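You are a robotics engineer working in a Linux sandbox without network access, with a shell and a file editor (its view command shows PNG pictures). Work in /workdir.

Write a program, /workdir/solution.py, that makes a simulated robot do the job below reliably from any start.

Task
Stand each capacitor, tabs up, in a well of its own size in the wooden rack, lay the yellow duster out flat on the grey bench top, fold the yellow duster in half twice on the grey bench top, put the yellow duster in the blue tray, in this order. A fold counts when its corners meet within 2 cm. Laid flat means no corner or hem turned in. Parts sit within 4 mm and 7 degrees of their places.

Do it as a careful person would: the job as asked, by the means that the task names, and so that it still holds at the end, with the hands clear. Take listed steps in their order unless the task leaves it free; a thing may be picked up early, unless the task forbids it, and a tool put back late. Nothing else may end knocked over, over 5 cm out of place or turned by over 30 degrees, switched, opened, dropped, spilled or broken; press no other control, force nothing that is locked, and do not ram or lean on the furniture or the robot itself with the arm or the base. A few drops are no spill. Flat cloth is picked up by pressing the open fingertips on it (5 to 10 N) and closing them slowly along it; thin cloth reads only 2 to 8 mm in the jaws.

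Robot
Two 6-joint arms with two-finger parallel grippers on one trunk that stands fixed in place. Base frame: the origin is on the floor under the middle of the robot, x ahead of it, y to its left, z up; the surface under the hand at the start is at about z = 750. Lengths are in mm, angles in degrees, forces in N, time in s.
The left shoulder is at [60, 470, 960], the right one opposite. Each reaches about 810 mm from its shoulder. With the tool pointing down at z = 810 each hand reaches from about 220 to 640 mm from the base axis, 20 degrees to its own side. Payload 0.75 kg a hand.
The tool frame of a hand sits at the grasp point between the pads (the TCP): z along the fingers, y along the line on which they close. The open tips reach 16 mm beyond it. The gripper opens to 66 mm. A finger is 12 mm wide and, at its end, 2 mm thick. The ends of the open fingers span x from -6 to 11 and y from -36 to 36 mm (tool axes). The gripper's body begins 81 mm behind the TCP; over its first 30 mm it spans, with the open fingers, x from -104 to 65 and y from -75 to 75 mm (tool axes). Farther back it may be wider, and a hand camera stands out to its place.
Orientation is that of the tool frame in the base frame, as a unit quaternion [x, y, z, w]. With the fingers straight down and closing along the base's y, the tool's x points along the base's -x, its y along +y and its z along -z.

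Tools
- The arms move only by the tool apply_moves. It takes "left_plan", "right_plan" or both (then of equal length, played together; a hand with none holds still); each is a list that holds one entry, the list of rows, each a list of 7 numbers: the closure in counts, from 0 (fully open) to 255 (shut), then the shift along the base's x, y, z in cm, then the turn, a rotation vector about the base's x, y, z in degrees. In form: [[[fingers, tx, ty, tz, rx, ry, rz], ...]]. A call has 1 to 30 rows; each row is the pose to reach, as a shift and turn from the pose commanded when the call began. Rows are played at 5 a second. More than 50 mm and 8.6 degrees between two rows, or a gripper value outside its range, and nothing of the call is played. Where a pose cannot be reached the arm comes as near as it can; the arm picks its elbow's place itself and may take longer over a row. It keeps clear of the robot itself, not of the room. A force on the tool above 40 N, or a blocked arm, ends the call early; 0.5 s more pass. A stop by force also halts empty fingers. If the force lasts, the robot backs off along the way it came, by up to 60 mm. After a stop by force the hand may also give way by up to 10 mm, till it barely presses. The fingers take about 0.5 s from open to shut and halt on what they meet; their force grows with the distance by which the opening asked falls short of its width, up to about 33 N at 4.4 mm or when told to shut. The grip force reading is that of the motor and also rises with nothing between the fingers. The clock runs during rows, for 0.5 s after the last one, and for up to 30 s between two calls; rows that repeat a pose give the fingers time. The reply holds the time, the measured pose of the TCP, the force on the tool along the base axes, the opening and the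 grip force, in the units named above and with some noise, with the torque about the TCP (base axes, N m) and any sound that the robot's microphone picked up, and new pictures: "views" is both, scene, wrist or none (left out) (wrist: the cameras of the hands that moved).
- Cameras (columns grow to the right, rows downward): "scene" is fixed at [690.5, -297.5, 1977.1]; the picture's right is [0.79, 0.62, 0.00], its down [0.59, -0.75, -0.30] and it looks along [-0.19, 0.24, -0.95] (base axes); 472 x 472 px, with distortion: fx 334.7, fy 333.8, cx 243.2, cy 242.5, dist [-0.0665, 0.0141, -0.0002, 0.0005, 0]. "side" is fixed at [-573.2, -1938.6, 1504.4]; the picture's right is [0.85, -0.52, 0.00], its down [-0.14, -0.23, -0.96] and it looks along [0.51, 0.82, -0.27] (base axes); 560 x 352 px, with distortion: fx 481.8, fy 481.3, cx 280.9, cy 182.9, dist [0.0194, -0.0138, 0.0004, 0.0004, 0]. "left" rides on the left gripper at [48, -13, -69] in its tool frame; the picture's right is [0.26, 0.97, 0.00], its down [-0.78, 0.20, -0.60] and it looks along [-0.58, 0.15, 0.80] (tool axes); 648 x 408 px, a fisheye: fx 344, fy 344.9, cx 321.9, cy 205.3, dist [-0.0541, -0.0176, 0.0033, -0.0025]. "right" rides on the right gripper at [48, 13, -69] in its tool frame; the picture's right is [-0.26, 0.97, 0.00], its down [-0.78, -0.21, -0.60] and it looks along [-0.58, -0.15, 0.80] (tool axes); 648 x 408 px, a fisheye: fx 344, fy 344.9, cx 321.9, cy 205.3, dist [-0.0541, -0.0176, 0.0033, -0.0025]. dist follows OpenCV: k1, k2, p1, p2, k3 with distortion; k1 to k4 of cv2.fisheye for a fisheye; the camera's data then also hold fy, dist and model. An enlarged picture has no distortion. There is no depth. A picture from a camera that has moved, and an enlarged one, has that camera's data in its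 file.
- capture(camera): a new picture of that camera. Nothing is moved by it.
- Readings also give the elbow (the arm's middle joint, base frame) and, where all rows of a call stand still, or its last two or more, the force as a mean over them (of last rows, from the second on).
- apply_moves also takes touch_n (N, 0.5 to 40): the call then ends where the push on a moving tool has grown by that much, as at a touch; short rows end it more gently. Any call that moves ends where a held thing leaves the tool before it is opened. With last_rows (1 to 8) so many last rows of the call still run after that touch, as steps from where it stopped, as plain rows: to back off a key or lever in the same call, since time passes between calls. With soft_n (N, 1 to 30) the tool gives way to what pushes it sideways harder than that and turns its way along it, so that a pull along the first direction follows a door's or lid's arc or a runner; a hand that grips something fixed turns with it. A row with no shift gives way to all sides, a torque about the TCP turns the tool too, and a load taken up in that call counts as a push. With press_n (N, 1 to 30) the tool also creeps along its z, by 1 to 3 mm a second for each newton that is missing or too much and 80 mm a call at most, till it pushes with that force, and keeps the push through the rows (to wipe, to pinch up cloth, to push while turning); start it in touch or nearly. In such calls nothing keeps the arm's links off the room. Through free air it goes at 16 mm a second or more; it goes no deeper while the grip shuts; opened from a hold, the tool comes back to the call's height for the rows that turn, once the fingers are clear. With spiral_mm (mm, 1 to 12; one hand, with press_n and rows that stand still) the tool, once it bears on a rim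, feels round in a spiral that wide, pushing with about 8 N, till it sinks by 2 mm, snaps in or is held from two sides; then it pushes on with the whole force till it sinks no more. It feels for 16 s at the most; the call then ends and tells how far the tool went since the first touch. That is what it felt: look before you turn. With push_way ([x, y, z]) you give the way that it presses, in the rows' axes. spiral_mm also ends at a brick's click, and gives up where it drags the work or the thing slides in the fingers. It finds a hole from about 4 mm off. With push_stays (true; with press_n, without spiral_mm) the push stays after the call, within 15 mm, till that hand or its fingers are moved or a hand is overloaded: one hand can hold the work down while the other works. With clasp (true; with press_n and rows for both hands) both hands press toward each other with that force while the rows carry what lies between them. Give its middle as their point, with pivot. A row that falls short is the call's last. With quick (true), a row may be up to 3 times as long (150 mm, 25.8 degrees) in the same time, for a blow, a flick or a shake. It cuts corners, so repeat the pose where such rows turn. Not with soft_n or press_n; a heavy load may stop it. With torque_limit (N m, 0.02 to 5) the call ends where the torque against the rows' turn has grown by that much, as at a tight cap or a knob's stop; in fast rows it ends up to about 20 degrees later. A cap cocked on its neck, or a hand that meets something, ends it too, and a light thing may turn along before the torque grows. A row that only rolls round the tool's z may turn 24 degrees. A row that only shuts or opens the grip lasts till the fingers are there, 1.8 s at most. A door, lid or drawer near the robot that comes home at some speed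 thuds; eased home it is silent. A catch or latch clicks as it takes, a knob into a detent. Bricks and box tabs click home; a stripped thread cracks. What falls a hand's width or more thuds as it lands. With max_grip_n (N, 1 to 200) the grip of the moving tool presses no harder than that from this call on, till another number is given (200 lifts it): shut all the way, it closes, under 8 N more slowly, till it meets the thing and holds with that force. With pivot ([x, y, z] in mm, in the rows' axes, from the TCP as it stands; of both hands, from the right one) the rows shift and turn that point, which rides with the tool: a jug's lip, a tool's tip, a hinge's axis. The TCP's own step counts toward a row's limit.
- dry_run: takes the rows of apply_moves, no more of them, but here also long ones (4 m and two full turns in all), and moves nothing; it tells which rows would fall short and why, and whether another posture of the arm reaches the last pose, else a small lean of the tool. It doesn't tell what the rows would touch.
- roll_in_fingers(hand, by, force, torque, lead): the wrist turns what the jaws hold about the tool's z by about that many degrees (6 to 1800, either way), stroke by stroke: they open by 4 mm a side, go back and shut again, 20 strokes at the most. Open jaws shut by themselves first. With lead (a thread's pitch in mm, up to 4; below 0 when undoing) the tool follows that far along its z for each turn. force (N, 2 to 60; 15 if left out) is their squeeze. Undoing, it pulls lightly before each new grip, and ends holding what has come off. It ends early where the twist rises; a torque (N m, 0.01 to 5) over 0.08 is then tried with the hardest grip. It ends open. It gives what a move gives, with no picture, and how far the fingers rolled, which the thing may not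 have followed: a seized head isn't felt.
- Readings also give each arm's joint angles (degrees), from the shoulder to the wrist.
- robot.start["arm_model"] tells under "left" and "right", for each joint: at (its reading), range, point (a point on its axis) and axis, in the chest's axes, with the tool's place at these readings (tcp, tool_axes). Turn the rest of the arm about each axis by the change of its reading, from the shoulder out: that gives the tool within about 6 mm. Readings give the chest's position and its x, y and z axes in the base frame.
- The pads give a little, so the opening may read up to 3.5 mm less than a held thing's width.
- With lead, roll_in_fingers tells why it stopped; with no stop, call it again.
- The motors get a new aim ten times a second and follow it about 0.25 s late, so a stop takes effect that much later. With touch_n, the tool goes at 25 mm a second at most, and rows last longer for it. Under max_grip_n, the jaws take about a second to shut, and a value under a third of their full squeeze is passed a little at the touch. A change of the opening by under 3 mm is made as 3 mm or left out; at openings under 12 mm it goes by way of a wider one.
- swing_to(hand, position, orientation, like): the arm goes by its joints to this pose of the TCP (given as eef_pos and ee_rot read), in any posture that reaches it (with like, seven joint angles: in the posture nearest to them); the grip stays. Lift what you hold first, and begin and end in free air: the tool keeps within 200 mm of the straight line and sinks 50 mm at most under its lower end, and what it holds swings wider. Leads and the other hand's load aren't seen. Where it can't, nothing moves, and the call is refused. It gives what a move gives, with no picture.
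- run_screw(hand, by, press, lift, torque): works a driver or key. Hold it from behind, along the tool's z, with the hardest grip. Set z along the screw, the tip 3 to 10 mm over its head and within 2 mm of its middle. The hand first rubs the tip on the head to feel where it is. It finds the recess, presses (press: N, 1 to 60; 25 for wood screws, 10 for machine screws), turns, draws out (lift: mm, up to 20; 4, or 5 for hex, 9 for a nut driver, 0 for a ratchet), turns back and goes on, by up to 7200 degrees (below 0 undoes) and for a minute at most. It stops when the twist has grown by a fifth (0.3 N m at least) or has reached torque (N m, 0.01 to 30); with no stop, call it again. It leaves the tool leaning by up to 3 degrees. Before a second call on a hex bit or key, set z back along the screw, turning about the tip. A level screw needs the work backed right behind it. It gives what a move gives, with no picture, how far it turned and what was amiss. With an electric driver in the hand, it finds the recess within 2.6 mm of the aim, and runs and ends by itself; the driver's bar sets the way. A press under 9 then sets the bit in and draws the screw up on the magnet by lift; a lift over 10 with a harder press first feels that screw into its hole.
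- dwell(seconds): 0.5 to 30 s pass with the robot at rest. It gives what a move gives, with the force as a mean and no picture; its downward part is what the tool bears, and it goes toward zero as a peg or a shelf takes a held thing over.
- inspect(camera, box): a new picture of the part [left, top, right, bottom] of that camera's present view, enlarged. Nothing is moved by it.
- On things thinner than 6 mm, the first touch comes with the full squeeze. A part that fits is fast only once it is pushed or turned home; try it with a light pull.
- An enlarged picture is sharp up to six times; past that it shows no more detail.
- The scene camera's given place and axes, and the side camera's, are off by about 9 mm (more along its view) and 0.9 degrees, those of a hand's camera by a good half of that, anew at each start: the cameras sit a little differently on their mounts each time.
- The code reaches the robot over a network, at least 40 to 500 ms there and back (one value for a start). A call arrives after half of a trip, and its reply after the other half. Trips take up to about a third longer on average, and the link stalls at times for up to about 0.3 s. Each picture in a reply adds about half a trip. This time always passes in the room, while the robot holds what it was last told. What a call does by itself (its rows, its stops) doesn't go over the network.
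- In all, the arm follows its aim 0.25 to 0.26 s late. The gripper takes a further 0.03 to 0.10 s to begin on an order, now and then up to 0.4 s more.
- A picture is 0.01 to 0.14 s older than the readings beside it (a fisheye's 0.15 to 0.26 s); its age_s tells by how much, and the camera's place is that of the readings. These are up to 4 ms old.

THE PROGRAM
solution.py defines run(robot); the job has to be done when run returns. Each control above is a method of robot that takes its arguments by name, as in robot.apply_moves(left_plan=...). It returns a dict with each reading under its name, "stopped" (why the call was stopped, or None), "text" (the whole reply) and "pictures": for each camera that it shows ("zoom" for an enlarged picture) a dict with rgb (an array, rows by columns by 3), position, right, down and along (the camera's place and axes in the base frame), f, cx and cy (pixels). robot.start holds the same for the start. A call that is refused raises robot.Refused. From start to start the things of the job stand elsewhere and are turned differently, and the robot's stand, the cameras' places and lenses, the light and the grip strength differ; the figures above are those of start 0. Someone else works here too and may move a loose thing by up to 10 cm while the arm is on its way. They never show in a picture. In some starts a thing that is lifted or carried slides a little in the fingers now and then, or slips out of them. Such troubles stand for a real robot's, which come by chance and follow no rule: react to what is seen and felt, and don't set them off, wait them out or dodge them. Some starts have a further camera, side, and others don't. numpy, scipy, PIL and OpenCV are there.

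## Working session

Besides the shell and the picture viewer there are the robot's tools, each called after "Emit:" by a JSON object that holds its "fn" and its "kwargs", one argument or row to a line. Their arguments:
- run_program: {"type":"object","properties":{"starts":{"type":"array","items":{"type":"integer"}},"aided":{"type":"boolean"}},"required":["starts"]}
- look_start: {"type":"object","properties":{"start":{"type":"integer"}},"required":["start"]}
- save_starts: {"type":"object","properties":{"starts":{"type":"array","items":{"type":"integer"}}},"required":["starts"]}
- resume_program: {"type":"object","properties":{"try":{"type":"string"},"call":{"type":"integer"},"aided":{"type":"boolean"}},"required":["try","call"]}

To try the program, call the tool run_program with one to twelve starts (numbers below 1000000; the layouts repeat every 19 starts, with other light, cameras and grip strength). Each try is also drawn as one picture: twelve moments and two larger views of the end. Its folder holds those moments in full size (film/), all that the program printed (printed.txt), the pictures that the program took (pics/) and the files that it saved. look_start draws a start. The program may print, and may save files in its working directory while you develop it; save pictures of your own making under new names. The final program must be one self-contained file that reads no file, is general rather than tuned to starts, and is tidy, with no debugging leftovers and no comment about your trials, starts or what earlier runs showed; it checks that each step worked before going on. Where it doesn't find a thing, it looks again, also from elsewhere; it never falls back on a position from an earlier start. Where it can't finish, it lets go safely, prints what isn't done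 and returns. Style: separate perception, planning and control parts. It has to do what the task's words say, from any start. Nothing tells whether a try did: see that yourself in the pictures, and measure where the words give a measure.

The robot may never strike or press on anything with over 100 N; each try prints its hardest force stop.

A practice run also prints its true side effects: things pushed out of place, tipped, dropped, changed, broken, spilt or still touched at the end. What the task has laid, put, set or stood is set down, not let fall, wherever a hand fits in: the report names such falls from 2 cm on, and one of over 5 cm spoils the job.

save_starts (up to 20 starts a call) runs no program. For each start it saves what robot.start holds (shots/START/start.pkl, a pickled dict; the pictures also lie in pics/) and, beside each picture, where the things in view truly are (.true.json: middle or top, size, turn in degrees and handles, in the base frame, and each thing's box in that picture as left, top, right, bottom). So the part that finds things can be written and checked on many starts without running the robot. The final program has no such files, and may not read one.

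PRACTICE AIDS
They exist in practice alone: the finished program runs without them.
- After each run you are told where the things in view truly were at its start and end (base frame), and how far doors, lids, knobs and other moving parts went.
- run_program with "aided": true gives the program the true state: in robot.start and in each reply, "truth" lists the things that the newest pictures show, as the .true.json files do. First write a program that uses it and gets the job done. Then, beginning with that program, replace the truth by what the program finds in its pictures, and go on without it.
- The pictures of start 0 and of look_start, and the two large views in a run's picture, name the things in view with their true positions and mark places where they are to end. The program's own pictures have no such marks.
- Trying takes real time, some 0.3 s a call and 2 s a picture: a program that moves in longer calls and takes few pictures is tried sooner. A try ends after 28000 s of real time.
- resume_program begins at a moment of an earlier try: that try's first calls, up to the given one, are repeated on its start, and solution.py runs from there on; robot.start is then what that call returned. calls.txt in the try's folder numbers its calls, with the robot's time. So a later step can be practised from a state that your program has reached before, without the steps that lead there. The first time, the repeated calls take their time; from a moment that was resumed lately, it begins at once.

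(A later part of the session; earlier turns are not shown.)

```bash
cd /workdir && cat src/g_planning.py
```

```text
# ======================================================================================================
# Planning: what is in the way, and poses that keep clear of it
# ======================================================================================================

STAND_FRONT, STAND_TOP_Z = 178.0, 832.0      # the robot's own stand


def box_surface(low, high, spacing):
    axes = [np.linspace(a, b, int((b - a) / spacing) + 2) for a, b in zip(low, high)]
    points = np.stack(np.meshgrid(*axes), -1).reshape(-1, 3)
    return points[np.any(np.isclose(points, low) | np.isclose(points, high), 1)]


def finger_points(opening):
    """Points on the two fingers, in the tool frame."""
    depth, across, face, side = (part.ravel() for part in np.meshgrid(
        [16, 8, 0, -10, -20, -32, -45, -60], np.linspace(-1, 1, 5), [0, 1], [-1, 1]))
    width, thickness = np.interp(depth, (-45, 16), (23, 7)), np.interp(depth, (-45, 16), (18, 3))
    return np.stack([2 + across * width, side * (opening / 2 + face * thickness), depth], 1)


HAND_BODY = np.vstack([box_surface(low, high, 18) for low, high in (
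    ((-26, -76, -110), (26, 76, -64)), ((28, -34, -100), (68, 34, -55)),
    ((-116, -25, -140), (-60, 25, -84)), ((-42, -42, -225), (42, 42, -110)))])


def hand_points(opening):
    return np.vstack([finger_points(opening), HAND_BODY])


def distance_to_block(points, top, size, wall=np.inf):
    """From a block that stands on the bench, or from its walls; `top` is the pose of the middle of its upper face."""
    local = carry(inverse(top), points)
    across = outside(np.abs(local[:, :2]) - size[:2] / 2)
    return outside(np.c_[np.maximum(across, -wall - across), local[:, 2]])


@dataclass
class Room:
    """What is known of the things on the bench."""
    bench: np.ndarray = None
    card: np.ndarray = None
    tray: np.ndarray = None
    rack: np.ndarray = None
    capacitors: list = field(default_factory=list)
    tray_wall: float = np.inf                # the tray counts as solid unless a hand is meant to go into it

    @property
    def wall(self):
        return self.bench[1, 3] + BENCH_SIZE[1] / 2 + WALL_GAP

    def well_floor(self, well):
        return carry(self.rack, WELLS[well][1]) - WELL_DEPTH * UP

    def free_wells(self, kind):
        """The wells of this size that no capacitor fills or covers."""
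        return [well for well, (size, _) in enumerate(WELLS) if size == kind and all(
            each.distances(self.well_floor(well)[None] + (WELL_DEPTH + 15) * UP)[0] > kind.radius + 2 for each in self.capacitors)]

    def all_seated(self):
        return sum(each.well is not None for each in self.capacitors) == len(WELLS)

    def loose_capacitors(self):
        return [each for each in self.capacitors if each.well is None]

    def place_rack(self, pose):
        self.rack = pose
        for each in self.capacitors:
            if each.well is not None:
                each.pose = make_pose(self.well_floor(each.well))

    def with_open_tray(self):
        return replace(self, tray_wall=10.0)

    def in_tray(self, points, margin=0.0):
        return within(carry(inverse(self.tray), points), TRAY_SIZE, -margin)

    def over_rack(self, points):
        return within(carry(inverse(self.rack), points), RACK_SIZE)

    def open_bench(self, points):
        """Which points lie on the bench, but not under the rack or the card."""
        return (within(carry(inverse(self.bench), points), BENCH_SIZE, 5) & (self.furniture_gaps(points) > WALL_GAP - 5)
                & ~within(carry(inverse(self.rack), points), RACK_SIZE, 5))

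    def furniture_gaps(self, points):
        """Each point's distance from the wall, the robot's stand and the instruction card."""
        gaps = np.minimum(self.wall - points[:, 1], outside(np.c_[points[:, 0] - STAND_FRONT, points[:, 2] - STAND_TOP_Z]))
        if self.card is not None:
            local = carry(inverse(self.card), points)
            front = local @ unit((-CARD_SIZE[2], 0, CARD_RIDGE))
            gaps = np.minimum(gaps, outside(np.c_[front, np.abs(local[:, 1]) - CARD_SIZE[1] / 2]))
        return gaps

    def thing_gaps(self, points, spared=()):
        """Each point's distance from the rack, the tray and the capacitors, but for those `spared`."""
        gaps = [distance_to_block(points, *block) for block in ((self.rack, RACK_SIZE), (self.tray, TRAY_SIZE, self.tray_wall))
                if block[0] is not None]
        gaps += [each.distances(points) for each in self.capacitors if each not in spared]
        return np.min(gaps + [np.full(len(points), np.inf)], 0)

    def clearance(self, pose, opening=FULL_OPENING, spared=()):
        """How near a hand comes to anything; the furniture's place is less sure, so it counts as nearer."""
        points = carry(pose, hand_points(opening))
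        return min(self.furniture_gaps(points).min() - 8, self.thing_gaps(points, spared).min(),
                   carry(pose, HAND_BODY)[:, 2].min() - BENCH_Z)


def ease_of(model, pose):
    """How many degrees the arm is from a limit, from full stretch or from a straight wrist at this pose."""
    joints = model.joints_for(pose)
    if joints is None:
        return -1.0
    return float(np.degrees(min(model.chain.margin(joints), joints[2] - np.radians(12), joints[4] - np.radians(6))))


def viewing_pose(model, target, axes, distance, ahead=14.0):
    """The pose from which the hand's camera sees `target` so many degrees ahead of the fingers' direction."""
    way = np.array([-np.sin(np.radians(ahead)), 0.0, np.cos(np.radians(ahead))])
    return make_pose(target - axes @ (model.seat[:3, 3] * (1, 0, 1) + distance * way), axes)


# Yaw, lean, roll, the camera's distance, and how far ahead of the fingers the rack appears.
SURVEY_STAGES = (
    ('left', ((-25, -3, 0, 420, 42), (0, -5, 0, 420, 42), (30, -3, 0, 420, 42), (65, 10, 0, 390, 38))),
    ('left', ((35, 25, 10, 290, 14), (30, 5, -22, 270, 14), (0, 3, 0, 270, 14), (-30, 5, 18, 270, 14), (-15, 28, 0, 290, 14),
              (5, 12, 0, 290, 30))),
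    ('right', ((65, 25, 0, 470, 30), (85, 10, 0, 480, 42), (45, 22, 22, 480, 36), (70, 32, -20, 560, 34),
               (100, 22, 15, 600, 44), (60, 18, 25, 640, 48), (80, 38, 0, 600, 28), (78, 12, -12, 700, 52))))
SURVEY_FLOOR_Z = 895.0


def survey_poses(room, model, ways):
    """Varied poses from which a hand's camera sees the rack."""
    poses = []
    for yaw, lean, roll, distance, ahead in ways:
        for more in itertools.product((0, 40, 80, 120), (0, 10, 20), (0, 20)):
            pose = viewing_pose(model, room.rack[:3, 3], tool_axes(yaw + more[2], lean + more[1], roll), distance + more[0], ahead)
            pose = lifted(pose, max(0.0, SURVEY_FLOOR_Z - pose[2, 3]))
            if ease_of(model, pose) > 8 and room.clearance(pose) > 30:
                poses.append(pose)
                break
    return poses


def resting_pose(side):
    return make_pose((260, 500, 1040) if side == 'left' else (280, -440, 1020), tool_axes())


def arm_solids(model, joints):
    """Point sets whose hulls hold the arm."""
    _, _, (_, shoulder, elbow, _, wrist, _) = model.chain.forward(joints)
    ball = 42 * unit(box_surface((-1, -1, -1), (1, 1, 1), 1.5))
    tool = model.tool(joints)
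    return [np.vstack([shoulder + ball, elbow + ball]), np.vstack([elbow + ball, wrist + ball]),
            carry(tool, HAND_BODY), carry(tool, finger_points(FULL_OPENING))]


def hidden_by_fingers(view, tool, opening):
    """Mask of what the hand's own fingers, and the lens's rim, hide in its camera's picture."""
    pixels = np.stack(np.meshgrid(*map(np.arange, view.size)), -1)
    hidden = np.linalg.norm(pixels - view.centre, axis=-1) > (318 if view.model == 'fisheye' else np.inf)
    for side in (-1, 1):
        outline_of_finger = [(x, side * (opening / 2 + y), z) for z, xs, ys in ((17.5, (-5, 9), (-0.5, 4)), (-50, (-23, 27), (4, 34)))
                             for x in xs for y in ys]
        hidden |= view.covered_by(carry(tool, outline_of_finger))
    return hidden


GRIP_DEPTH = 14.0                            # of the pads, below a capacitor's lid
GRIP_ROOM, RELEASE_ROOM = 14.0, 8.0          # by how much the fingers open wider than a capacitor
UPRIGHT_LEANS = (0.0, 10.0, 20.0, 28.0, 36.0, -12.0, -24.0)
RIGHTING_LEANS = (52.0, -46.0, 60.0, -53.0)  # with which a hand that took a capacitor off its side stands it up


def upright_hold(kind, lean, depth=GRIP_DEPTH):
    """The pose in the tool frame of an upright capacitor that is taken with this lean."""
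    axes = tool_axes(0, lean)
    return inverse(make_pose((kind.height - depth) * UP - axes @ PAD, axes))


def hand_for(held, foot, yaw):
    """The hand's pose that stands a held capacitor on `foot`."""
    return level_pose(*foot, np.radians(yaw)) @ inverse(held)


def best_yaw(room, model, capacitor, held, foot, room_to_open):
    """The merit and the yaw of the best way to come down on `foot` with this hold; the yaw is None if there is no way."""
    best, opening = (-np.inf, None), 2 * capacitor.kind.radius + room_to_open
    natural = np.degrees(bearing(foot - model.chain.shoulder)) / 2
    for yaw in sorted(np.arange(-120.0, 121.0, 10.0), key=lambda yaw: abs(yaw - natural)):
        pose, detour = hand_for(held, foot, yaw), 0.06 * abs(yaw - natural)
        if 9.0 - detour <= best[0]:
            break
        gap = min(room.clearance(lifted(pose, height), opening, (capacitor,)) for height in (0, 20, 45))
        if gap > 1.5:
            ease = min(ease_of(model, lifted(pose, height)) for height in (-5, 110))
            merit = min(gap, 9.0) - detour - 0.3 * max(0.0, 20 - ease)
            if ease > 4 and merit > best[0]:
                best = (merit, yaw)
    return best


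def plan_transfer(room, model, capacitor, well):
    """Merit, lean and yaw for taking a capacitor such that it can be stood in this well; None if there is no way."""
    plans = []
    for lean in UPRIGHT_LEANS:
        held = upright_hold(capacitor.kind, lean)
        first, yaw = best_yaw(room, model, capacitor, held, capacitor.foot, GRIP_ROOM)
        second, _ = best_yaw(room, model, capacitor, held, room.well_floor(well), RELEASE_ROOM)
        if np.isfinite(first + second):
            plans.append((first + second - 0.1 * abs(lean), lean, yaw))
            if plans[-1][0] > 14:
                break
    return max(plans, default=None)


def next_transfer(room, model):
    """The capacitor to take next, its well, and the lean and yaw of the grip; those near the rack go first."""
    best = None
    for capacitor in sorted(room.loose_capacitors(), key=lambda each: flat_distance(each.foot, room.rack[:3, 3])):
        for well in room.free_wells(capacitor.kind):
            plan = plan_transfer(room, model, capacitor, well) if capacitor.upright else None
            if plan is not None:
                if best is None or plan[0] > best[0]:
                    best = (plan[0], capacitor, well, *plan[1:])
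                break
        if best is not None and best[0] > 11:
            break
    return None if best is None else best[1:]


def free_spots(room, capacitor, near):
    """Places on the bench where a capacitor can stand with room round it, the nearest first."""
    front = room.bench[0, 3] - BENCH_SIZE[0] / 2
    spots = at_height(np.array(list(itertools.product(np.arange(front + 45, 560, 20), np.arange(280, room.wall - 90, 20)))), BENCH_Z)
    spots = spots[np.minimum(room.thing_gaps(spots + 20 * UP, (capacitor,)), room.furniture_gaps(spots)) > capacitor.kind.radius + 25]
    return spots[np.argsort(flat_distance(spots, near))]


def swing_route(room, model, start, end, spared=()):
    """Poses that lead up from `start`, by evenly turning joints to above `end`, and down to it; None if there is no such way."""
    for height in (910.0, 950.0, 990.0):
        tops = [lifted(pose, max(0.0, height - pose[2, 3])) for pose in (start, end)]
        if min(ease_of(model, pose) for pose in tops) > 3:
            route = [model.tool(joints) for joints in np.linspace(*map(model.joints_for, tops), 14)]
            if all(pose[2, 3] > 900 and room.clearance(pose, 50.0, spared) > 1 for pose in route):
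                return route + [end]
    return None


def can_come_down(room, model, capacitor, pose):
    opening = 2 * capacitor.kind.radius + GRIP_ROOM
    return (min(ease_of(model, lifted(pose, height)) for height in (0, 140)) > 4
            and min(room.clearance(lifted(pose, height), opening, (capacitor,)) for height in (0, 20, 45, 80)) > 1.5)


def lying_grips(room, model, capacitor, leans, depth):
    """The holds and the hand's poses with which a lying capacitor can be taken, this share of its height from the lid."""
    for lean in leans:
        held = upright_hold(capacitor.kind, lean, depth * capacitor.kind.height)
        grip = capacitor.pose @ level_pose(0, 0, 0, np.pi * (lean < 0)) @ inverse(held)
        if can_come_down(room, model, capacitor, grip):
            yield held, grip


def upright_grips(room, model, capacitor):
    for lean in UPRIGHT_LEANS + (44.0, -36.0):
        held = upright_hold(capacitor.kind, lean)
        _, yaw = best_yaw(room, model, capacitor, held, capacitor.foot, GRIP_ROOM)
        if yaw is not None:
            yield held, hand_for(held, capacitor.foot, yaw)


def ways_to_shift(room, model, capacitor):
    """The hand's poses at the grip and at the release that stand a capacitor on a free spot, or else lay it there.

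    Which end bears the tabs is sure only on the bench, so one that lies on the rack is laid on the bench first.
    """
    kind, spots = capacitor.kind, free_spots(room, capacitor, np.array([340.0, room.wall - 240]))[:40:4]
    if capacitor.upright or capacitor.foot[2] < RACK_TOP_Z:
        grips = upright_grips(room, model, capacitor) if capacitor.upright else lying_grips(room, model, capacitor, RIGHTING_LEANS, 0.35)
        for (held, grip), foot in itertools.product(grips, spots):
            _, yaw = best_yaw(room, model, capacitor, held, foot, RELEASE_ROOM)
            if yaw is not None:
                yield grip, hand_for(held, foot - 3 * UP, yaw)
    grips = () if capacitor.upright else lying_grips(room, model, capacitor, (90, -90, 72, -72, 108, -108, 56, -50, 128, -126), 0.5)
    for (_, grip), spot, tabs in itertools.product(grips, spots, np.radians([180, -135, 135, -90, 90, 0])):
        laid = Capacitor(kind, lying_pose(spot + kind.radius * UP, tabs, kind))
        then = replace(room, capacitors=[each for each in room.capacitors if each is not capacitor])
        release = laid.pose @ inverse(capacitor.pose) @ grip
        if (then.thing_gaps(laid.hull()).min() > 15 and can_come_down(then, model, laid, release)
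                and any(lying_grips(then, model, laid, RIGHTING_LEANS, 0.35))):
            yield grip, release


def next_shift(room, model):
    """A capacitor that cannot go to its well as it is, the hand's pose at the grip, and its route from there; or None."""
    for capacitor in sorted(room.loose_capacitors(), key=lambda each: (each.upright, -each.foot[2])):
        for grip, release in ways_to_shift(room, model, capacitor):
            route = swing_route(room, model, grip, release, (capacitor,))
            if route is not None and swing_route(room, model, resting_pose('left'), grip) is not None:
                return capacitor, grip, route
    return None


def scouting_poses(room, model, shift):
    """Poses from which the left hand's camera sees its half of the bench, and the rack from several sides."""
    poses, front = [], room.bench[0, 3] - BENCH_SIZE[0] / 2
    places = [((front + 25, room.wall - back), 0, -10) for back in (490, 330, 170)]
    places += [(room.rack[:2, 3] + offset, yaw, 0) for offset, yaw in (((-60, 90), -10), ((20, -10), 0), ((-70, -110), 15))]
    for place, yaw, lean in places:
        for back, more in ((0, 0), (40, 5), (80, 10), (120, 20), (170, 30)):
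            x, y = np.asarray(place) + shift[:2] - (back, 0)
            pose = make_pose((max(x, 250), min(y, room.wall - 130), 985.0), tool_axes(yaw, lean + more))
            if ease_of(model, pose) > 8 and room.clearance(pose) > 25:
                poses.append(pose)
                break
    return poses


def least_gap(room, start, end, points, spared):
    """How near these points of the tool frame come to anything on the straight way between two poses."""
    count = int(np.linalg.norm(end[:3, 3] - start[:3, 3]) / 15) + 5
    swept = np.vstack([carry(blend(start, end, share), points) for share in np.linspace(0, 1, count)])
    return min(room.thing_gaps(swept, spared).min(), room.furniture_gaps(swept).min() + 6)


def route_over(room, start, end, points, spared=(), floor=0.0):
    """Poses that lead up from `start`, across as low as is safe but not under `floor`, and down to `end`."""
    for height in max(min(start[2, 3], end[2, 3]), floor) + np.arange(0.0, 200.0, 12.0):
        first, second = (lifted(pose, max(0.0, height - pose[2, 3])) for pose in (start, end))
        if least_gap(room, first, second, points, spared) > 14:
            break
    return [first, second, end]
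```

```bash
cd /workdir && cat src/j_survey.py src/k_racking.py
```

```text
# ======================================================================================================
# The job: looking round
# ======================================================================================================

def hidden_by_arms(rig, view):
    return np.any([view.covered_by(solid) for arm in rig.arms for solid in arm_solids(arm.model, arm.joints)], 0)


def hand_view(rig, arm):
    """A picture from a hand's camera and the mask of what its fingers hide."""
    view = rig.look(arm)
    return view, hidden_by_fingers(view, arm.pose, arm.opening)


def rack_points(rack, margin=15.0):
    return carry(rack, box_corners(RACK_SIZE + 2 * margin))


def find_furniture(rig, room):
    scene = rig.overview()
    room.bench = find_bench(scene)
    room.card = find_card(scene, room.bench)
    room.tray = find_tray(scene, level_pose(500, 0, BENCH_Z + TRAY_SIZE[2], 0), 400, 88)


def rack_from_above(rig, room):
    """Finds the rack with the scene camera; gives the picture and its mask."""
    view = rig.overview()
    rough = search_rack(view, level_pose(520, 200, RACK_TOP_Z, -np.pi / 2), 320, 88, hidden_by_arms(rig, view))
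    view = rig.overview(rack_points(rough, 25))
    hidden = hidden_by_arms(rig, view)
    room.place_rack(search_rack(view, rough, 12, 4, hidden))
    hidden |= hidden_by_capacitors(room.capacitors, view)
    sighting = fit_rack(view, room.rack, level=True, hidden=hidden)
    if sighting is not None and sighting.sure:
        room.place_rack(sighting.pose)
    return view, hidden


def scene_shot(rig, room):
    view, hidden = rack_from_above(rig, room)
    sighting = fit_rack(view, room.rack, level=False, hidden=hidden)
    if sighting is None or not sighting.sure:
        raise Trouble('the scene camera does not show the rack')
    return RackShot.of(None, None, inverse(rig.scene_pose) @ sighting.pose, sighting.information)


def follow_furniture(rig, room, view):
    """Finds the tray and the rack anew if this picture of the scene camera shows them elsewhere."""
    tray = find_tray(view, room.tray, 120, 32)
    if tray is not None and separation(tray, room.tray)[0] > 6:
        room.tray = tray
    if separation(search_rack(view, room.rack, 120, 32, hidden_by_arms(rig, view)), room.rack)[0] > 12:
        rack_from_above(rig, room)


def photograph_rack(rig, room, arm, ways):
    """Takes one hand round the rack; gives its shots of the rack, and each whole picture with the joints behind it."""
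    shots, pictures = [], []
    for pose in survey_poses(room, arm.model, ways):
        rig.go(arm, pose)
        view, hidden = hand_view(rig, arm)
        pictures.append((view, arm.joints))
        rough = aim_at_rack(view, room.rack, hidden)
        if np.linalg.norm(view.position - rough[:3, 3]) > 350:
            view = rig.look(arm, rack_points(rough))
        for _ in range(2):
            sighting = fit_rack(view, rough, level=False, hidden=hidden_by_fingers(view, arm.pose, arm.opening))
            if sighting is not None and sighting.support > 150 and sighting.share > 0.65:
                shots.append(RackShot.of(arm.model, arm.joints, inverse(arm.pose @ arm.model.seat) @ sighting.pose, sighting.information))
                break
            rough = rough if sighting is None else sighting.pose
    return shots, pictures


def calibrate_on_rack(rig, room):
    """Calibrates both arms and the scene camera, in stages; gives the left hand's views."""
    rig.move({arm: [resting_pose(arm.side)] for arm in rig.arms})
    find_furniture(rig, room)
    shots, pictures, fingers = [scene_shot(rig, room)], {arm: [] for arm in rig.arms}, {}
    for side, ways in SURVEY_STAGES:
        arm = getattr(rig, side)
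        if arm is rig.right:
            rig.go(rig.left, lifted(rig.left.pose, max(0.0, 960 - rig.left.position[2])), resting_pose('left'))
        new_shots, new_pictures = photograph_rack(rig, room, arm, ways)
        if len(new_shots) < len(ways) / 2:
            raise Trouble(f'the {side} hand does not see the rack')
        shots, pictures[arm] = shots + new_shots, pictures[arm] + new_pictures
        views = [view.placed(arm.model.mount) for view, _ in pictures[arm]]
        fingers[arm.model] = (views[0], find_fingertips(views))
        rig.scene_pose, room.rack, trusted = calibrate(shots, fingers, rig.scene_given, room.rack)
        if not trusted[0] or trusted.mean() < 0.75:
            raise Trouble('the cameras do not agree on the rack')
        if ways is SURVEY_STAGES[0][1]:
            find_furniture(rig, room)
    rig.go(rig.right, resting_pose('right'))
    rack = room.rack
    rack_from_above(rig, room)
    if separation(rack, room.rack)[0] > 3:
        raise Trouble('the rack has been moved')
    find_furniture(rig, room)
    model = rig.left.model
    return [view.placed(model.tool(joints) @ model.seat) for view, joints in pictures[rig.left]]


def survey(rig):
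    """Finds the fixed things and calibrates the robot; gives the room and the left hand's views of it."""
    room = Room()
    for _ in range(3):
        try:
            return room, calibrate_on_rack(rig, room)
        except Trouble as trouble:
            print(f'Looking round again: {trouble}.')
    raise Trouble('the robot could not be calibrated on the rack')


# ======================================================================================================
# The job: the capacitors
# ======================================================================================================

TRAVEL_Z = 875.0                             # an empty hand at this height passes over everything that stands


def travel(rig, room, arm, pose):
    """Takes an empty hand to a pose, over the things on the bench."""
    rig.go(arm, *route_over(room, arm.pose, pose, hand_points(FULL_OPENING), floor=TRAVEL_Z))


def track_rack(room, view, hidden):
    """Corrects the rack's pose from a picture; tells whether that shows it about where it was."""
    sighting = fit_rack(view, room.rack, level=True, hidden=hidden | hidden_by_capacitors(room.capacitors, view))
    if sighting is None or not sighting.sure:
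        return False
    change = pose_change(inverse(room.rack) @ sighting.pose)[[0, 1, 5]]
    x, y, yaw = np.linalg.solve(sighting.information + np.diag([4.0, 4.0, 20.0]), sighting.information @ change)
    room.place_rack(room.rack @ level_pose(x, y, 0, np.radians(yaw)))
    return True


def scene_tiles(rig, room):
    """Enlarged pictures of the bench's left half from the scene camera, with their masks."""
    front = room.bench[0, 3] - BENCH_SIZE[0] / 2
    views = [rig.overview(circle(185, 16)[0] + (front + ahead, room.wall - back, BENCH_Z + 40))
             for ahead, back in itertools.product((110, 350), (150, 390))]
    return [(view, hidden_by_arms(rig, view)) for view in views]


def scout(rig, room, turn_number):
    """Looks for the rack and all capacitors anew; each turn looks from somewhat other places."""
    arm, pictures = rig.left, []
    arm.closure = 0.0
    for pose in scouting_poses(room, arm.model, 35 * min(turn_number, 1) * heading(2.4 * turn_number)):
        travel(rig, room, arm, pose)
        pictures.append(hand_view(rig, arm))
    travel(rig, room, arm, resting_pose('left'))
    follow_furniture(rig, room, rig.overview())
    room.capacitors = list_capacitors(room, pictures + scene_tiles(rig, room))


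def sight_standing(rig, arm, capacitor):
    """Looks at a capacitor from just above it; gives its foot, or None if it isn't there."""
    view, hidden = hand_view(rig, arm)
    found = CapacitorSearch([(view, hidden)]).standing(make_pose(capacitor.foot), (110, 110), (capacitor.kind,), step=1.0)
    near = [each for score, each in found if score > 0.3 and flat_distance(each.foot, capacitor.foot) < 8]
    return fit_standing(view, near[0], hidden) if near else None


def holds(arm, kind):
    return -4.5 < arm.opening - 2 * kind.radius < 2.5 and arm.grip_force > 8


def take_capacitor(rig, room, capacitor, lean, yaw):
    """Grips an upright capacitor; gives the hold."""
    arm, kind = rig.left, capacitor.kind
    held = upright_hold(kind, lean)
    arm.closure = closure_for(2 * kind.radius + GRIP_ROOM)
    travel(rig, room, arm, lifted(hand_for(held, capacitor.foot, yaw), 48))
    foot = sight_standing(rig, arm, capacitor)
    if foot is None:
        raise Trouble(f'the {kind.name} capacitor is not where it was')
    capacitor.pose = make_pose(foot)
    grip = hand_for(held, foot, yaw)
    rig.go(arm, lifted(grip, 30), grip, speed=80)
    rig.settle(arm, grip, tolerance=2.0, tries=2)
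    rig.grip({arm: 0.0}, rows=4)
    if not holds(arm, kind):
        raise Trouble(f'the fingers missed the {kind.name} capacitor')
    arm.friction.expect_new_load()
    view, hidden = hand_view(rig, arm)
    held = shifted(held, (inverse(arm.pose) @ make_pose(foot) - held)[:3, 3] * (1, 0, 1))
    return Hold(kind, held, view.placed(arm.model.seat), hidden)


def carry_capacitor(rig, room, capacitor, hold, foot, yaw):
    """Carries a capacitor till its foot is there, and looks; tells if it has stayed fast, and if the rack is in its place."""
    arm = rig.left
    points = np.vstack([hand_points(arm.opening), Capacitor(hold.kind, hold.pose).hull(4)])
    rig.go(arm, *route_over(room, arm.pose, hand_for(hold.pose, foot, yaw), points, (capacitor,)), speed=120)
    view, hidden = hand_view(rig, arm)
    if not holds(arm, hold.kind):
        raise Trouble(f'the {hold.kind.name} capacitor has slipped out')
    slide = hold.update(view.placed(arm.model.seat))
    capacitor.pose = arm.pose @ hold.pose
    return slide < 2, track_rack(room, view, hidden)


def let_go(rig, capacitor):
    arm = rig.left
    rig.grip({arm: 2 * capacitor.kind.radius + RELEASE_ROOM}, rows=2)
    arm.friction.expect_new_load()
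    rig.go(arm, lifted(arm.pose, 50), speed=100, free=False)


def stand_in_well(rig, room, capacitor, hold, well):
    """Lowers a held capacitor into a well; if it meets the rim, it is lifted and aimed anew."""
    arm, misses, rack_sought = rig.left, 0, False
    for _ in range(12):
        _, yaw = best_yaw(room, arm.model, capacitor, hold.pose, room.well_floor(well), RELEASE_ROOM)
        if yaw is None:
            raise Trouble(f'there is no way into the {hold.kind.name} well')

        def over_rim(height):
            aside = (misses > 1) * 1.5 * heading(2.4 * misses)
            return hand_for(hold.pose, room.well_floor(well) + aside + (WELL_DEPTH + height) * UP, yaw)

        fast, rack_seen = carry_capacitor(rig, room, capacitor, hold, room.well_floor(well) + (WELL_DEPTH + 20) * UP, yaw)
        if not rack_seen and not rack_sought:
            carry_capacitor(rig, room, capacitor, hold, np.array([300.0, room.wall - 200, TRAVEL_Z]), yaw)
            rack_from_above(rig, room)
            rack_sought = True
        elif fast:
            rig.go(arm, over_rim(4), speed=50)
            rig.settle(arm, over_rim(4), tolerance=1.3, tries=3)
            rig.go(arm, over_rim(-7), speed=20, free=False)
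            if (arm.pose @ hold.pose)[2, 3] < RACK_TOP_Z - 3.5:
                rig.go(arm, over_rim(-WELL_DEPTH - 1.5), speed=30, free=False)
                if (arm.pose @ hold.pose)[2, 3] < RACK_TOP_Z - WELL_DEPTH + 5:
                    capacitor.well, capacitor.pose = well, make_pose(room.well_floor(well))
                    return let_go(rig, capacitor)
            rig.go(arm, over_rim(20), speed=50, free=False)
            misses, rack_sought = misses + 1, False
    raise Trouble(f'the {hold.kind.name} capacitor does not go into its well')


def set_capacitor_down(rig, room, capacitor, hold):
    """Stands a held capacitor on the nearest free part of the bench."""
    arm = rig.left
    for foot in free_spots(room, capacitor, arm.position):
        _, yaw = best_yaw(room, arm.model, capacitor, hold.pose, foot, RELEASE_ROOM)
        if yaw is not None:
            carry_capacitor(rig, room, capacitor, hold, foot + 20 * UP, yaw)
            rig.go(arm, hand_for(hold.pose, foot + 6 * UP, yaw), speed=50)
            rig.go(arm, hand_for(hold.pose, foot - 1.5 * UP, yaw), speed=20, free=False)
            capacitor.pose = make_pose(foot)
            return let_go(rig, capacitor)


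def back_off(rig, arm):
    """Takes an empty hand straight up, clear of the things on the bench."""
    rig.grip({arm: min(FULL_OPENING, arm.opening + RELEASE_ROOM)})
    rig.go(arm, lifted(arm.pose, max(0.0, TRAVEL_Z - arm.position[2])), speed=80, free=False)


def move_capacitor(rig, room, capacitor, well, lean, yaw):
    """Takes one capacitor to its well; if that fails, the hand ends empty and clear, and the trouble is passed on."""
    arm, hold = rig.left, None
    try:
        hold = take_capacitor(rig, room, capacitor, lean, yaw)
        stand_in_well(rig, room, capacitor, hold, well)
    except Trouble:
        if hold is not None and holds(arm, hold.kind):
            set_capacitor_down(rig, room, capacitor, hold)
        back_off(rig, arm)
        raise


def shift_capacitor(rig, room, capacitor, grip, route):
    """Takes a capacitor that has fallen over, or stands awkwardly, to a free spot on the bench."""
    arm = rig.left

    def swing(pose):
        rig.go(arm, *(swing_route(room, arm.model, arm.pose, pose) or route_over(room, arm.pose, pose, hand_points(arm.opening))), spin=50)

    arm.closure = closure_for(2 * capacitor.kind.radius + GRIP_ROOM)
    swing(resting_pose('left'))
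    swing(lifted(grip, 50))
    try:
        rig.go(arm, grip, speed=60, free=False)
        rig.grip({arm: 0.0}, rows=4)
        if not holds(arm, capacitor.kind):
            raise Trouble(f'the fingers missed the {capacitor.kind.name} capacitor')
        rig.go(arm, *route[:-1], lifted(route[-1], 15), speed=120, spin=45, free=False)
        rig.go(arm, route[-1], speed=25, free=False)
        let_go(rig, capacitor)
    finally:
        back_off(rig, arm)
        swing(resting_pose('left'))


def rack_capacitors(rig, room, views):
    """Stands all capacitors in their wells, and sees that they are there."""
    arm = rig.left
    pictures = [(view, hidden_by_fingers(view, view.pose @ inverse(arm.model.seat), FULL_OPENING)) for view in views]
    room.capacitors = list_capacitors(room, pictures + scene_tiles(rig, room))
    for turn_number in range(14):
        try:
            if len(room.capacitors) == len(WELLS) or turn_number % 2:     # one that isn't seen might be knocked over
                while (transfer := next_transfer(room, arm.model)) is not None:
                    move_capacitor(rig, room, *transfer)
                if (shift := next_shift(room, arm.model)) is not None:
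                    shift_capacitor(rig, room, *shift)
        except Trouble as trouble:
            print(f'Looking again: {trouble}.')
        scout(rig, room, turn_number)
        if room.all_seated():
            return
    raise Trouble('not all capacitors are in their wells')
```

```bash
cd /workdir && cat dg.py | head -40; python3 dg.py 118 0 2 4 6 7 8 9 11 13 17 2>&1 | cut -c1-220 | head -120
```

```text
import re,sys,glob
for s in sys.argv[2:]:
    L=open(f'runs/{sys.argv[1]}_start{s}/log.txt').read().split('\n')
    print('==',s)
    for i,l in enumerate(L):
        if 'apex_touch' in l:
            t=re.search(r'area (\S+) .*truth (\[\[.*\]\])',L[i-1]); c=eval(t.group(2))
            h=[x for x in L[i-4:i] if 'hold_level' in x][-1]; h=re.findall(r'\[(\d+), (-?\d+), \d+\]',h)
            held=sorted(c,key=lambda p:-abs(p[1]-20))[:2]; tips=sorted([p for p in c if p not in held],key=lambda p:p[1])
            nxt=[x.strip() for x in L[i+1:i+7] if re.search('drift|pinch_up|Taking',x)]
            out=' | '.join(re.sub(r' call \d+ t [\d.]+','',x)[:58] for x in nxt)
            print(re.search(r'call (\d+)',l).group(1),'span',int(h[0][1])-int(h[1][1]),'A',t.group(1),'tips',tips,re.sub(r'.* t [\d.]+','',l),'|',re.sub(r'\s+',' ',out))
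== 0
270 span 380 A 55.5 tips [[492, -72, 754], [496, 98, 751]]  left [457, -77] yaw -60 lean 32 | drift [ 2. -3. 0.] cost 0.010 | pinch_up L[460, -84, 770] 2.0 R[275, -440, 1006] 29.7
299 span 412 A 54.1 tips [[468, -52, 751], [446, 81, 752]]  right [413, 90] yaw 53 lean 26 | drift [ 0. 2. 0.] cost 0.006 | pinch_up L[271, 211, 776] 2.0 R[415, 93, 764] 1.7
451 span 372 A 52.4 tips [[498, -67, 751], [437, 99, 751]]  left [463, -72] yaw -61 lean 32 | drift [ 5. -3. 0.] cost 0.018 | pinch_up L[471, -78, 767] 2.3 R[276, -439, 1003] 30.4
480 span 394 A 49.5 tips [[460, -48, 752], [438, 66, 752]]  right [407, 76] yaw 50 lean 20 | drift [ 0. 0. 0.] cost 0.006 | pinch_up L[271, 196, 776] 2.0 R[410, 79, 763] 2.0
== 2
263 span 393 A 54.6 tips [[469, -25, 751], [439, 101, 753]]  left [435, -34] yaw -53 lean 20 | drift [ 1. -1. 0.] cost 0.002 | pinch_up TROUBLE the duster is not in the fingers | Taking the duster up anew: the duster is 
325 span 375 A 50.9 tips [[449, -24, 751], [424, 112, 752]]  left [416, -36] yaw -51 lean 20 | drift [ 1. 0. 0.] cost 0.006 | pinch_up L[419, -42, 765] 2.6 R[277, -436, 1004] 29.4
354 span 416 A 47.3 tips [[457, -43, 751], [241, -6, 764]]  left [425, -54] yaw -54 lean 20 | drift [ 2. -1. 0.] cost 0.003 | pinch_up L[428, -61, 765] 2.2 R[280, -438, 1006] 29.8
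383 span 410 A 56.4 tips [[468, -55, 753], [377, 108, 756]]  left [434, -66] yaw -51 lean 23 | drift [ 2. -1. 0.] cost 0.007 | pinch_up L[440, -74, 772] 2.2 R[279, -441, 1008] 30.4
412 span 415 A 48.6 tips [[459, -45, 751], [237, -8, 772]]  left [426, -56] yaw -51 lean 20 | drift [ 2. -1. 0.] cost 0.005 | pinch_up L[428, -61, 762] 2.2 R[278, -440, 1006] 29.8
441 span 410 A 57.2 tips [[471, -60, 752], [380, 110, 756]]  left [436, -70] yaw -55 lean 26 | drift [ 3. -1. 0.] cost 0.012 | pinch_up L[441, -76, 767] 1.9 R[279, -439, 1007] 30.4 | Taking the duster up anew: the duster
500 span 402 A 58.5 tips [[466, -23, 751], [493, 103, 751]]  right [459, 108] yaw 57 lean 44 | drift [-1. -1. 0.] cost 0.026 | pinch_up L[258, 498, 1024] 30.4 R[457, 111, 760] 2.2
530 span 359 A 45.3 tips [[433, -93, 751], [375, 124, 762]]  left [399, -95] yaw -67 lean 26 | drift [ 3. -6. 0.] cost 0.068 | pinch_up L[404, -104, 765] 2.6 R[254, -168, 824] 2.2
== 4
246 span 393 A 41.1 tips [[384, -71, 751], [436, 135, 751]]  right [401, 139] yaw 60 lean 41 | drift None cost 0.274 | Taking the duster up anew: the duster is not where it was.
== 6
242 span 385 A 52.7 tips [[480, -38, 751], [435, 89, 755]]  left [444, -45] yaw -54 lean 20 | drift [ 0. 1. 0.] cost 0.003 | pinch_up L[445, -53, 774] 2.6 R[279, -440, 1006] 30.4
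271 span 415 A 48.4 tips [[473, -49, 751], [234, -3, 732]]  left [440, -61] yaw -49 lean 23 | drift None cost 0.024 | Taking the duster up anew: the duster is not where it was.
304 span 406 A 45.0 tips [[458, -38, 753], [397, 122, 754]]  left [422, -47] yaw -53 lean 20 | drift None cost 0.313 | Taking the duster up anew: the duster is not where it was.
== 7
377 span 368 A 51.4 tips [[502, -66, 753], [488, 76, 755]]  left [468, -65] yaw -65 lean 29 | drift [ 4. -9. 0.] cost 0.043 | pinch_up L[473, -77, 763] 2.9 R[276, -442, 1005] 29.6
413 span 407 A 57.0 tips [[433, -94, 751], [471, 96, 754]]  right [438, 100] yaw 62 lean 35 | drift [ 3. 3. 0.] cost 0.019 | pinch_up L[274, 201, 775] 2.3 R[436, 112, 767] 2.2
468 span 372 A 45.4 tips [[478, -59, 751], [468, 94, 754]]  left [443, -61] yaw -64 lean 23 | drift [ 4. -7. 0.] cost 0.059 | pinch_up L[446, -72, 763] 2.0 R[277, -440, 1005] 29.6
504 span 391 A 52.1 tips [[438, -121, 751], [450, 100, 751]]  right [432, 97] yaw 63 lean 32 | drift [ 1. 0. 0.] cost 0.019 | pinch_up L[277, 187, 776] 1.8 R[424, 107, 767] 2.2
561 span 374 A 52.7 tips [[449, -77, 751], [468, 119, 751]]  right [450, 111] yaw 66 lean 44 | drift [ 3. 2. 0.] cost 0.057 | pinch_up L[257, 499, 1024] 29.6 R[456, 119, 769] 2.6
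590 span 400 A 49.7 tips [[233, 25, 752], [482, 74, 751]]  right [450, 84] yaw 51 lean 32 | drift [ 0. 0. 0.] cost 0.005 | pinch_up L[257, 497, 1024] 30.4 R[453, 88, 769] 2.2
619 span 402 A 59.0 tips [[476, -78, 751], [458, 110, 751]]  left [443, -84] yaw -60 lean 29 | drift [ 2. -5. 0.] cost 0.036 | pinch_up L[440, -97, 766] 2.0 R[278, -170, 828] 2.0
769 span 421 A 49.3 tips [[422, 52, 754], [506, 86, 751]]  right [474, 95] yaw 52 lean 41 | drift [ 3. 3. 0.] cost 0.022 | pinch_up L[257, 499, 1023] 30.4 R[478, 101, 766] 1.8
798 span 406 A 53.1 tips [[426, -54, 752], [468, 74, 752]]  left [392, -59] yaw -59 lean 20 | drift [ 2. -8. 0.] cost 0.031 | pinch_up L[396, -70, 760] 1.6 R[274, -170, 828] 1.8
893 span 370 A 46.5 tips [[425, -73, 751], [506, 77, 757]]  right [472, 84] yaw 57 lean 38 | drift [ 4. 2. 0.] cost 0.044 | pinch_up L[257, 499, 1025] 29.6 R[480, 90, 773] 2.5
922 span 394 A 47.0 tips [[255, 48, 756], [462, 96, 751]]  right [430, 105] yaw 54 lean 35 | drift None cost 0.308 | Taking the duster up anew: the duster is not where it was.
== 8
265 span 388 A 47.1 tips [[387, 10, 752], [471, 74, 751]]  right [437, 83] yaw 51 lean 29 | drift [ 0. -1. 0.] cost 0.002 | pinch_up L[256, 496, 1025] 29.8 R[441, 88, 770] 1.6
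316 span 415 A 55.4 tips [[417, -61, 752], [449, 71, 757]]  left [384, -69] yaw -57 lean 20 | drift [ 2. -3. 0.] cost 0.015 | pinch_up L[386, -77, 767] 1.9 R[259, -169, 830] 1.6
434 span 362 A 45.1 tips [[436, -70, 751], [453, 81, 757]]  right [420, 87] yaw 59 lean 26 | drift [ 2. 1. 0.] cost 0.014 | pinch_up TROUBLE the duster is not in the fingers | Taking the duster up anew: the duster is not
500 span 384 A 54.9 tips [[474, -60, 751], [489, 96, 758]]  left [440, -60] yaw -73 lean 23 | drift None cost 0.077 | Taking the duster up anew: the duster is not where it was.
534 span 357 A 55.7 tips [[393, -98, 751], [471, 144, 751]]  right [437, 144] yaw 66 lean 41 | drift [ 0. 0. 0.] cost 0.021 | pinch_up L[257, 500, 1023] 30.4 R[440, 146, 766] 2.5
563 span 413 A 52.9 tips [[411, -65, 751], [424, 75, 782]]  left [376, -70] yaw -61 lean 20 | drift [ 3. -4. 0.] cost 0.007 | pinch_up L[381, -80, 766] 1.9 R[254, -175, 825] 2.5
618 span 394 A 45.4 tips [[479, -61, 764], [398, 51, 752]]  left [447, -70] yaw -59 lean 26 | drift [ 7. -5. 0.] cost 0.065 | pinch_up L[457, -81, 772] 1.9 R[277, -439, 1006] 29.8
647 span 404 A 52.9 tips [[440, -59, 751], [434, 69, 751]]  right [403, 77] yaw 54 lean 20 | drift [ 2. 6. 0.] cost 0.003 | pinch_up L[257, 201, 784] 2.2 R[400, 85, 758] 2.5
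731 span 433 A 42.7 tips [[409, -77, 761], [400, 92, 780]]  None | Taking the duster up anew: no third corner of the duster l
776 span 371 A 53.2 tips [[435, -75, 756], [449, 108, 763]]  left [402, -78] yaw -69 lean 20 | drift [ 1. -1. 0.] cost 0.020 | pinch_up L[405, -83, 768] 2.5 R[275, -441, 1002] 29.4
805 span 396 A 50.4 tips [[484, -66, 751], [236, -5, 751]]  left [449, -70] yaw -64 lean 26 | drift None cost 0.079 | Taking the duster up anew: the duster is not where it was.
841 span 399 A 49.4 tips [[442, -84, 751], [422, 87, 752]]  right [390, 91] yaw 68 lean 23 | drift [-1. -9. 0.] cost 0.008 | pinch_up L[258, 498, 1023] 29.4 R[391, 86, 767] 2.5
870 span 393 A 56.3 tips [[305, 60, 774], [488, 91, 764]]  right [451, 100] yaw 58 lean 35 | drift [ 4. 1. 0.] cost 0.044 | pinch_up L[258, 503, 1023] 29.8 R[458, 103, 767] 2.2
972 span 381 A 49.8 tips [[482, -68, 751], [465, 80, 751]]  left [448, -72] yaw -62 lean 26 | drift [ 3. -1. 0.] cost 0.017 | pinch_up L[452, -76, 764] 1.9 R[278, -439, 1006] 29.4
1001 span 402 A 50.6 tips [[447, -54, 761], [415, 75, 759]]  right [379, 83] yaw 60 lean 20 | drift [ 3. 2. 0.] cost 0.021 | pinch_up L[256, 199, 785] 1.9 R[384, 89, 771] 3.7
== 9
270 span 391 A 47.8 tips [[479, -33, 751], [422, 102, 755]]  left [443, -40] yaw -55 lean 20 | drift [ 1. -3. 0.] cost 0.003 | pinch_up L[446, -47, 767] 2.4 R[276, -439, 1004] 29.7
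306 span 413 A 43.6 tips [[464, -66, 758], [243, 0, 722]]  left [430, -75] yaw -54 lean 26 | drift [ 4. -1. 0.] cost 0.015 | pinch_up L[436, -80, 765] 2.8 R[277, -439, 1003] 30.1
353 span 409 A 51.2 tips [[486, -64, 751], [402, 107, 756]]  left [451, -74] yaw -53 lean 29 | drift [ 2. -2. 0.] cost 0.026 | pinch_up L[455, -81, 766] 2.4 R[279, -439, 1003] 29.7
382 span 406 A 51.7 tips [[467, -57, 758], [448, 73, 754]]  right [415, 82] yaw 52 lean 23 | drift [ 0. 2. 0.] cost 0.003 | pinch_up TROUBLE the duster is not in the fingers | Taking the duster up anew: the duster is not
478 span 380 A 45.6 tips [[424, -121, 751], [483, 89, 762]]  right [451, 96] yaw 58 lean 35 | drift [ 5. 3. 0.] cost 0.055 | pinch_up L[259, 502, 1027] 29.7 R[458, 102, 767] 2.4
507 span 415 A 53.8 tips [[454, -74, 751], [481, 76, 755]]  left [421, -81] yaw -54 lean 26 | drift [ 2. -3. 0.] cost 0.019 | pinch_up L[425, -89, 768] 2.1 R[275, -172, 826] 2.4
== 11
250 span 398 A 45.7 tips [[462, -41, 751], [442, 86, 751]]  left [426, -49] yaw -55 lean 20 | drift [ 3. -1. 0.] cost 0.004 | pinch_up L[434, -52, 770] 2.0 R[278, -440, 1005] 30.4
286 span 419 A 56.2 tips [[478, -68, 755], [447, 56, 755]]  right [417, 65] yaw 51 lean 20 | drift [ 1. 1. 0.] cost 0.006 | pinch_up L[259, 211, 786] 2.0 R[418, 70, 765] 2.0
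341 span 394 A 46.0 tips [[472, -69, 751], [436, 97, 751]]  left [437, -76] yaw -60 lean 29 | drift [ 3. -1. 0.] cost 0.023 | pinch_up L[441, -80, 766] 2.3 R[278, -442, 1005] 29.6
370 span 405 A 50.3 tips [[445, -32, 765], [434, 95, 759]]  right [405, 99] yaw 58 lean 29 | drift [ 0. 4. 0.] cost 0.008 | pinch_up L[256, 202, 783] 2.3 R[405, 110, 766] 1.6
454 span 369 A 35.4 tips [[455, -62, 777], [478, 104, 751]]  left [442, -73] yaw -59 lean 29 | drift None cost 0.073 | Taking the duster up anew: the duster is not where it was.
487 span 384 A 45.2 tips [[438, -57, 751], [444, 106, 756]]  left [406, -66] yaw -58 lean 20 | drift [ 2. -2. 0.] cost 0.006 | pinch_up L[412, -71, 765] 2.3 R[274, -438, 1003] 29.6
516 span 417 A 52.2 tips [[463, -55, 756], [409, 84, 751]]  left [432, -63] yaw -61 lean 23 | drift [ 3. -3. 0.] cost 0.010 | pinch_up L[439, -72, 770] 2.3 R[279, -439, 1004] 29.6
584 span 379 A 39.2 tips [[448, -72, 771], [443, 107, 778]]  left [436, -83] yaw -55 lean 29 | drift [ 6. -4. 0.] cost 0.029 | pinch_up L[444, -93, 771] 2.0 R[279, -437, 1004] 30.0
615 span 405 A 41.5 tips [[458, -91, 752], [392, 75, 751]]  left [425, -103] yaw -48 lean 35 | drift [ 1. 0. 0.] cost 0.031 | pinch_up L[430, -109, 771] 2.7 R[274, -437, 1001] 29.6
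644 span 418 A 50.7 tips [[442, -64, 763], [415, 91, 774]]  left [421, -81] yaw -39 lean 29 | drift [ 4. -3. 0.] cost 0.021 | pinch_up L[429, -89, 769] 1.6 R[271, -440, 998] 29.6 | Taking the duster up anew: the duster d
711 span 361 A 34.7 tips [[426, -104, 751], [480, 96, 751]]  right [443, 100] yaw 59 lean 35 | drift None cost 0.112 | Taking the duster up anew: the duster is not where it was.
744 span 396 A 38.2 tips [[397, -24, 751], [439, 123, 751]]  right [413, 128] yaw 51 lean 41 | drift None cost 0.082 | Taking the duster up anew: the duster is not where it was.
== 13
362 span 389 A 56.7 tips [[475, -45, 751], [422, 89, 751]]  left [439, -52] yaw -55 lean 20 | drift [ 0. -1. 0.] cost 0.004 | pinch_up L[442, -57, 773] 1.9 R[278, -441, 1004] 29.7
391 span 401 A 57.0 tips [[454, -50, 757], [445, 69, 751]]  right [412, 78] yaw 52 lean 23 | drift [ 0. 2. 0.] cost 0.005 | pinch_up L[271, 191, 778] 1.9 R[413, 83, 767] 2.7
482 span 380 A 34.0 tips [[456, -82, 755], [414, 4, 757]]  left [420, -86] yaw -64 lean 26 | drift [ 3. 0. 0.] cost 0.016 | pinch_up L[426, -91, 766] 2.2 R[278, -440, 1004] 30.0
520 span 391 A 48.2 tips [[459, -100, 751], [392, 41, 751]]  left [425, -109] yaw -56 lean 35 | drift None cost 0.360 | Taking the duster up anew: the duster is not where it was.
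== 17
226 span 369 A 55.0 tips [[449, -20, 754], [342, 171, 753]]  left [415, -28] yaw -54 lean 20 | drift [-4. 5. 0.] cost 0.016 | pinch_up L[415, -27, 766] 1.7 R[276, -442, 1005] 30.0
289 span 427 A 52.2 tips [[320, -96, 751], [438, 127, 752]]  right [406, 128] yaw 65 lean 38 | drift [-2. 4. 0.] cost 0.015 | pinch_up L[256, 228, 783] 1.7 R[402, 138, 767] 2.5
344 span 405 A 56.5 tips [[422, -72, 762], [440, 67, 751]]  left [410, 49] yaw -39 lean 20 | drift [ 0. -3. 0.] cost 0.004 | pinch_up L[415, 42, 766] 2.1 R[279, -438, 1008] 30.4
373 span 399 A 56.6 tips [[462, -63, 751], [441, 66, 752]]  right [408, 74] yaw 52 lean 20 | drift [-1. 0. 0.] cost 0.002 | pinch_up L[259, 196, 784] 1.9 R[407, 79, 763] 2.1
445 span 396 A 60.5 tips [[471, -66, 751], [444, 104, 751]]  left [438, -68] yaw -64 lean 23 | drift [ 1. -2. 0.] cost 0.006 | pinch_up L[440, -74, 763] 2.3 R[277, -438, 1005] 29.6
474 span 409 A 57.0 tips [[447, -40, 758], [416, 90, 757]]  right [383, 98] yaw 53 lean 23 | drift [ 2. 2. 0.] cost 0.014 | pinch_up L[255, 209, 783] 2.1 R[388, 104, 764] 2.9
```

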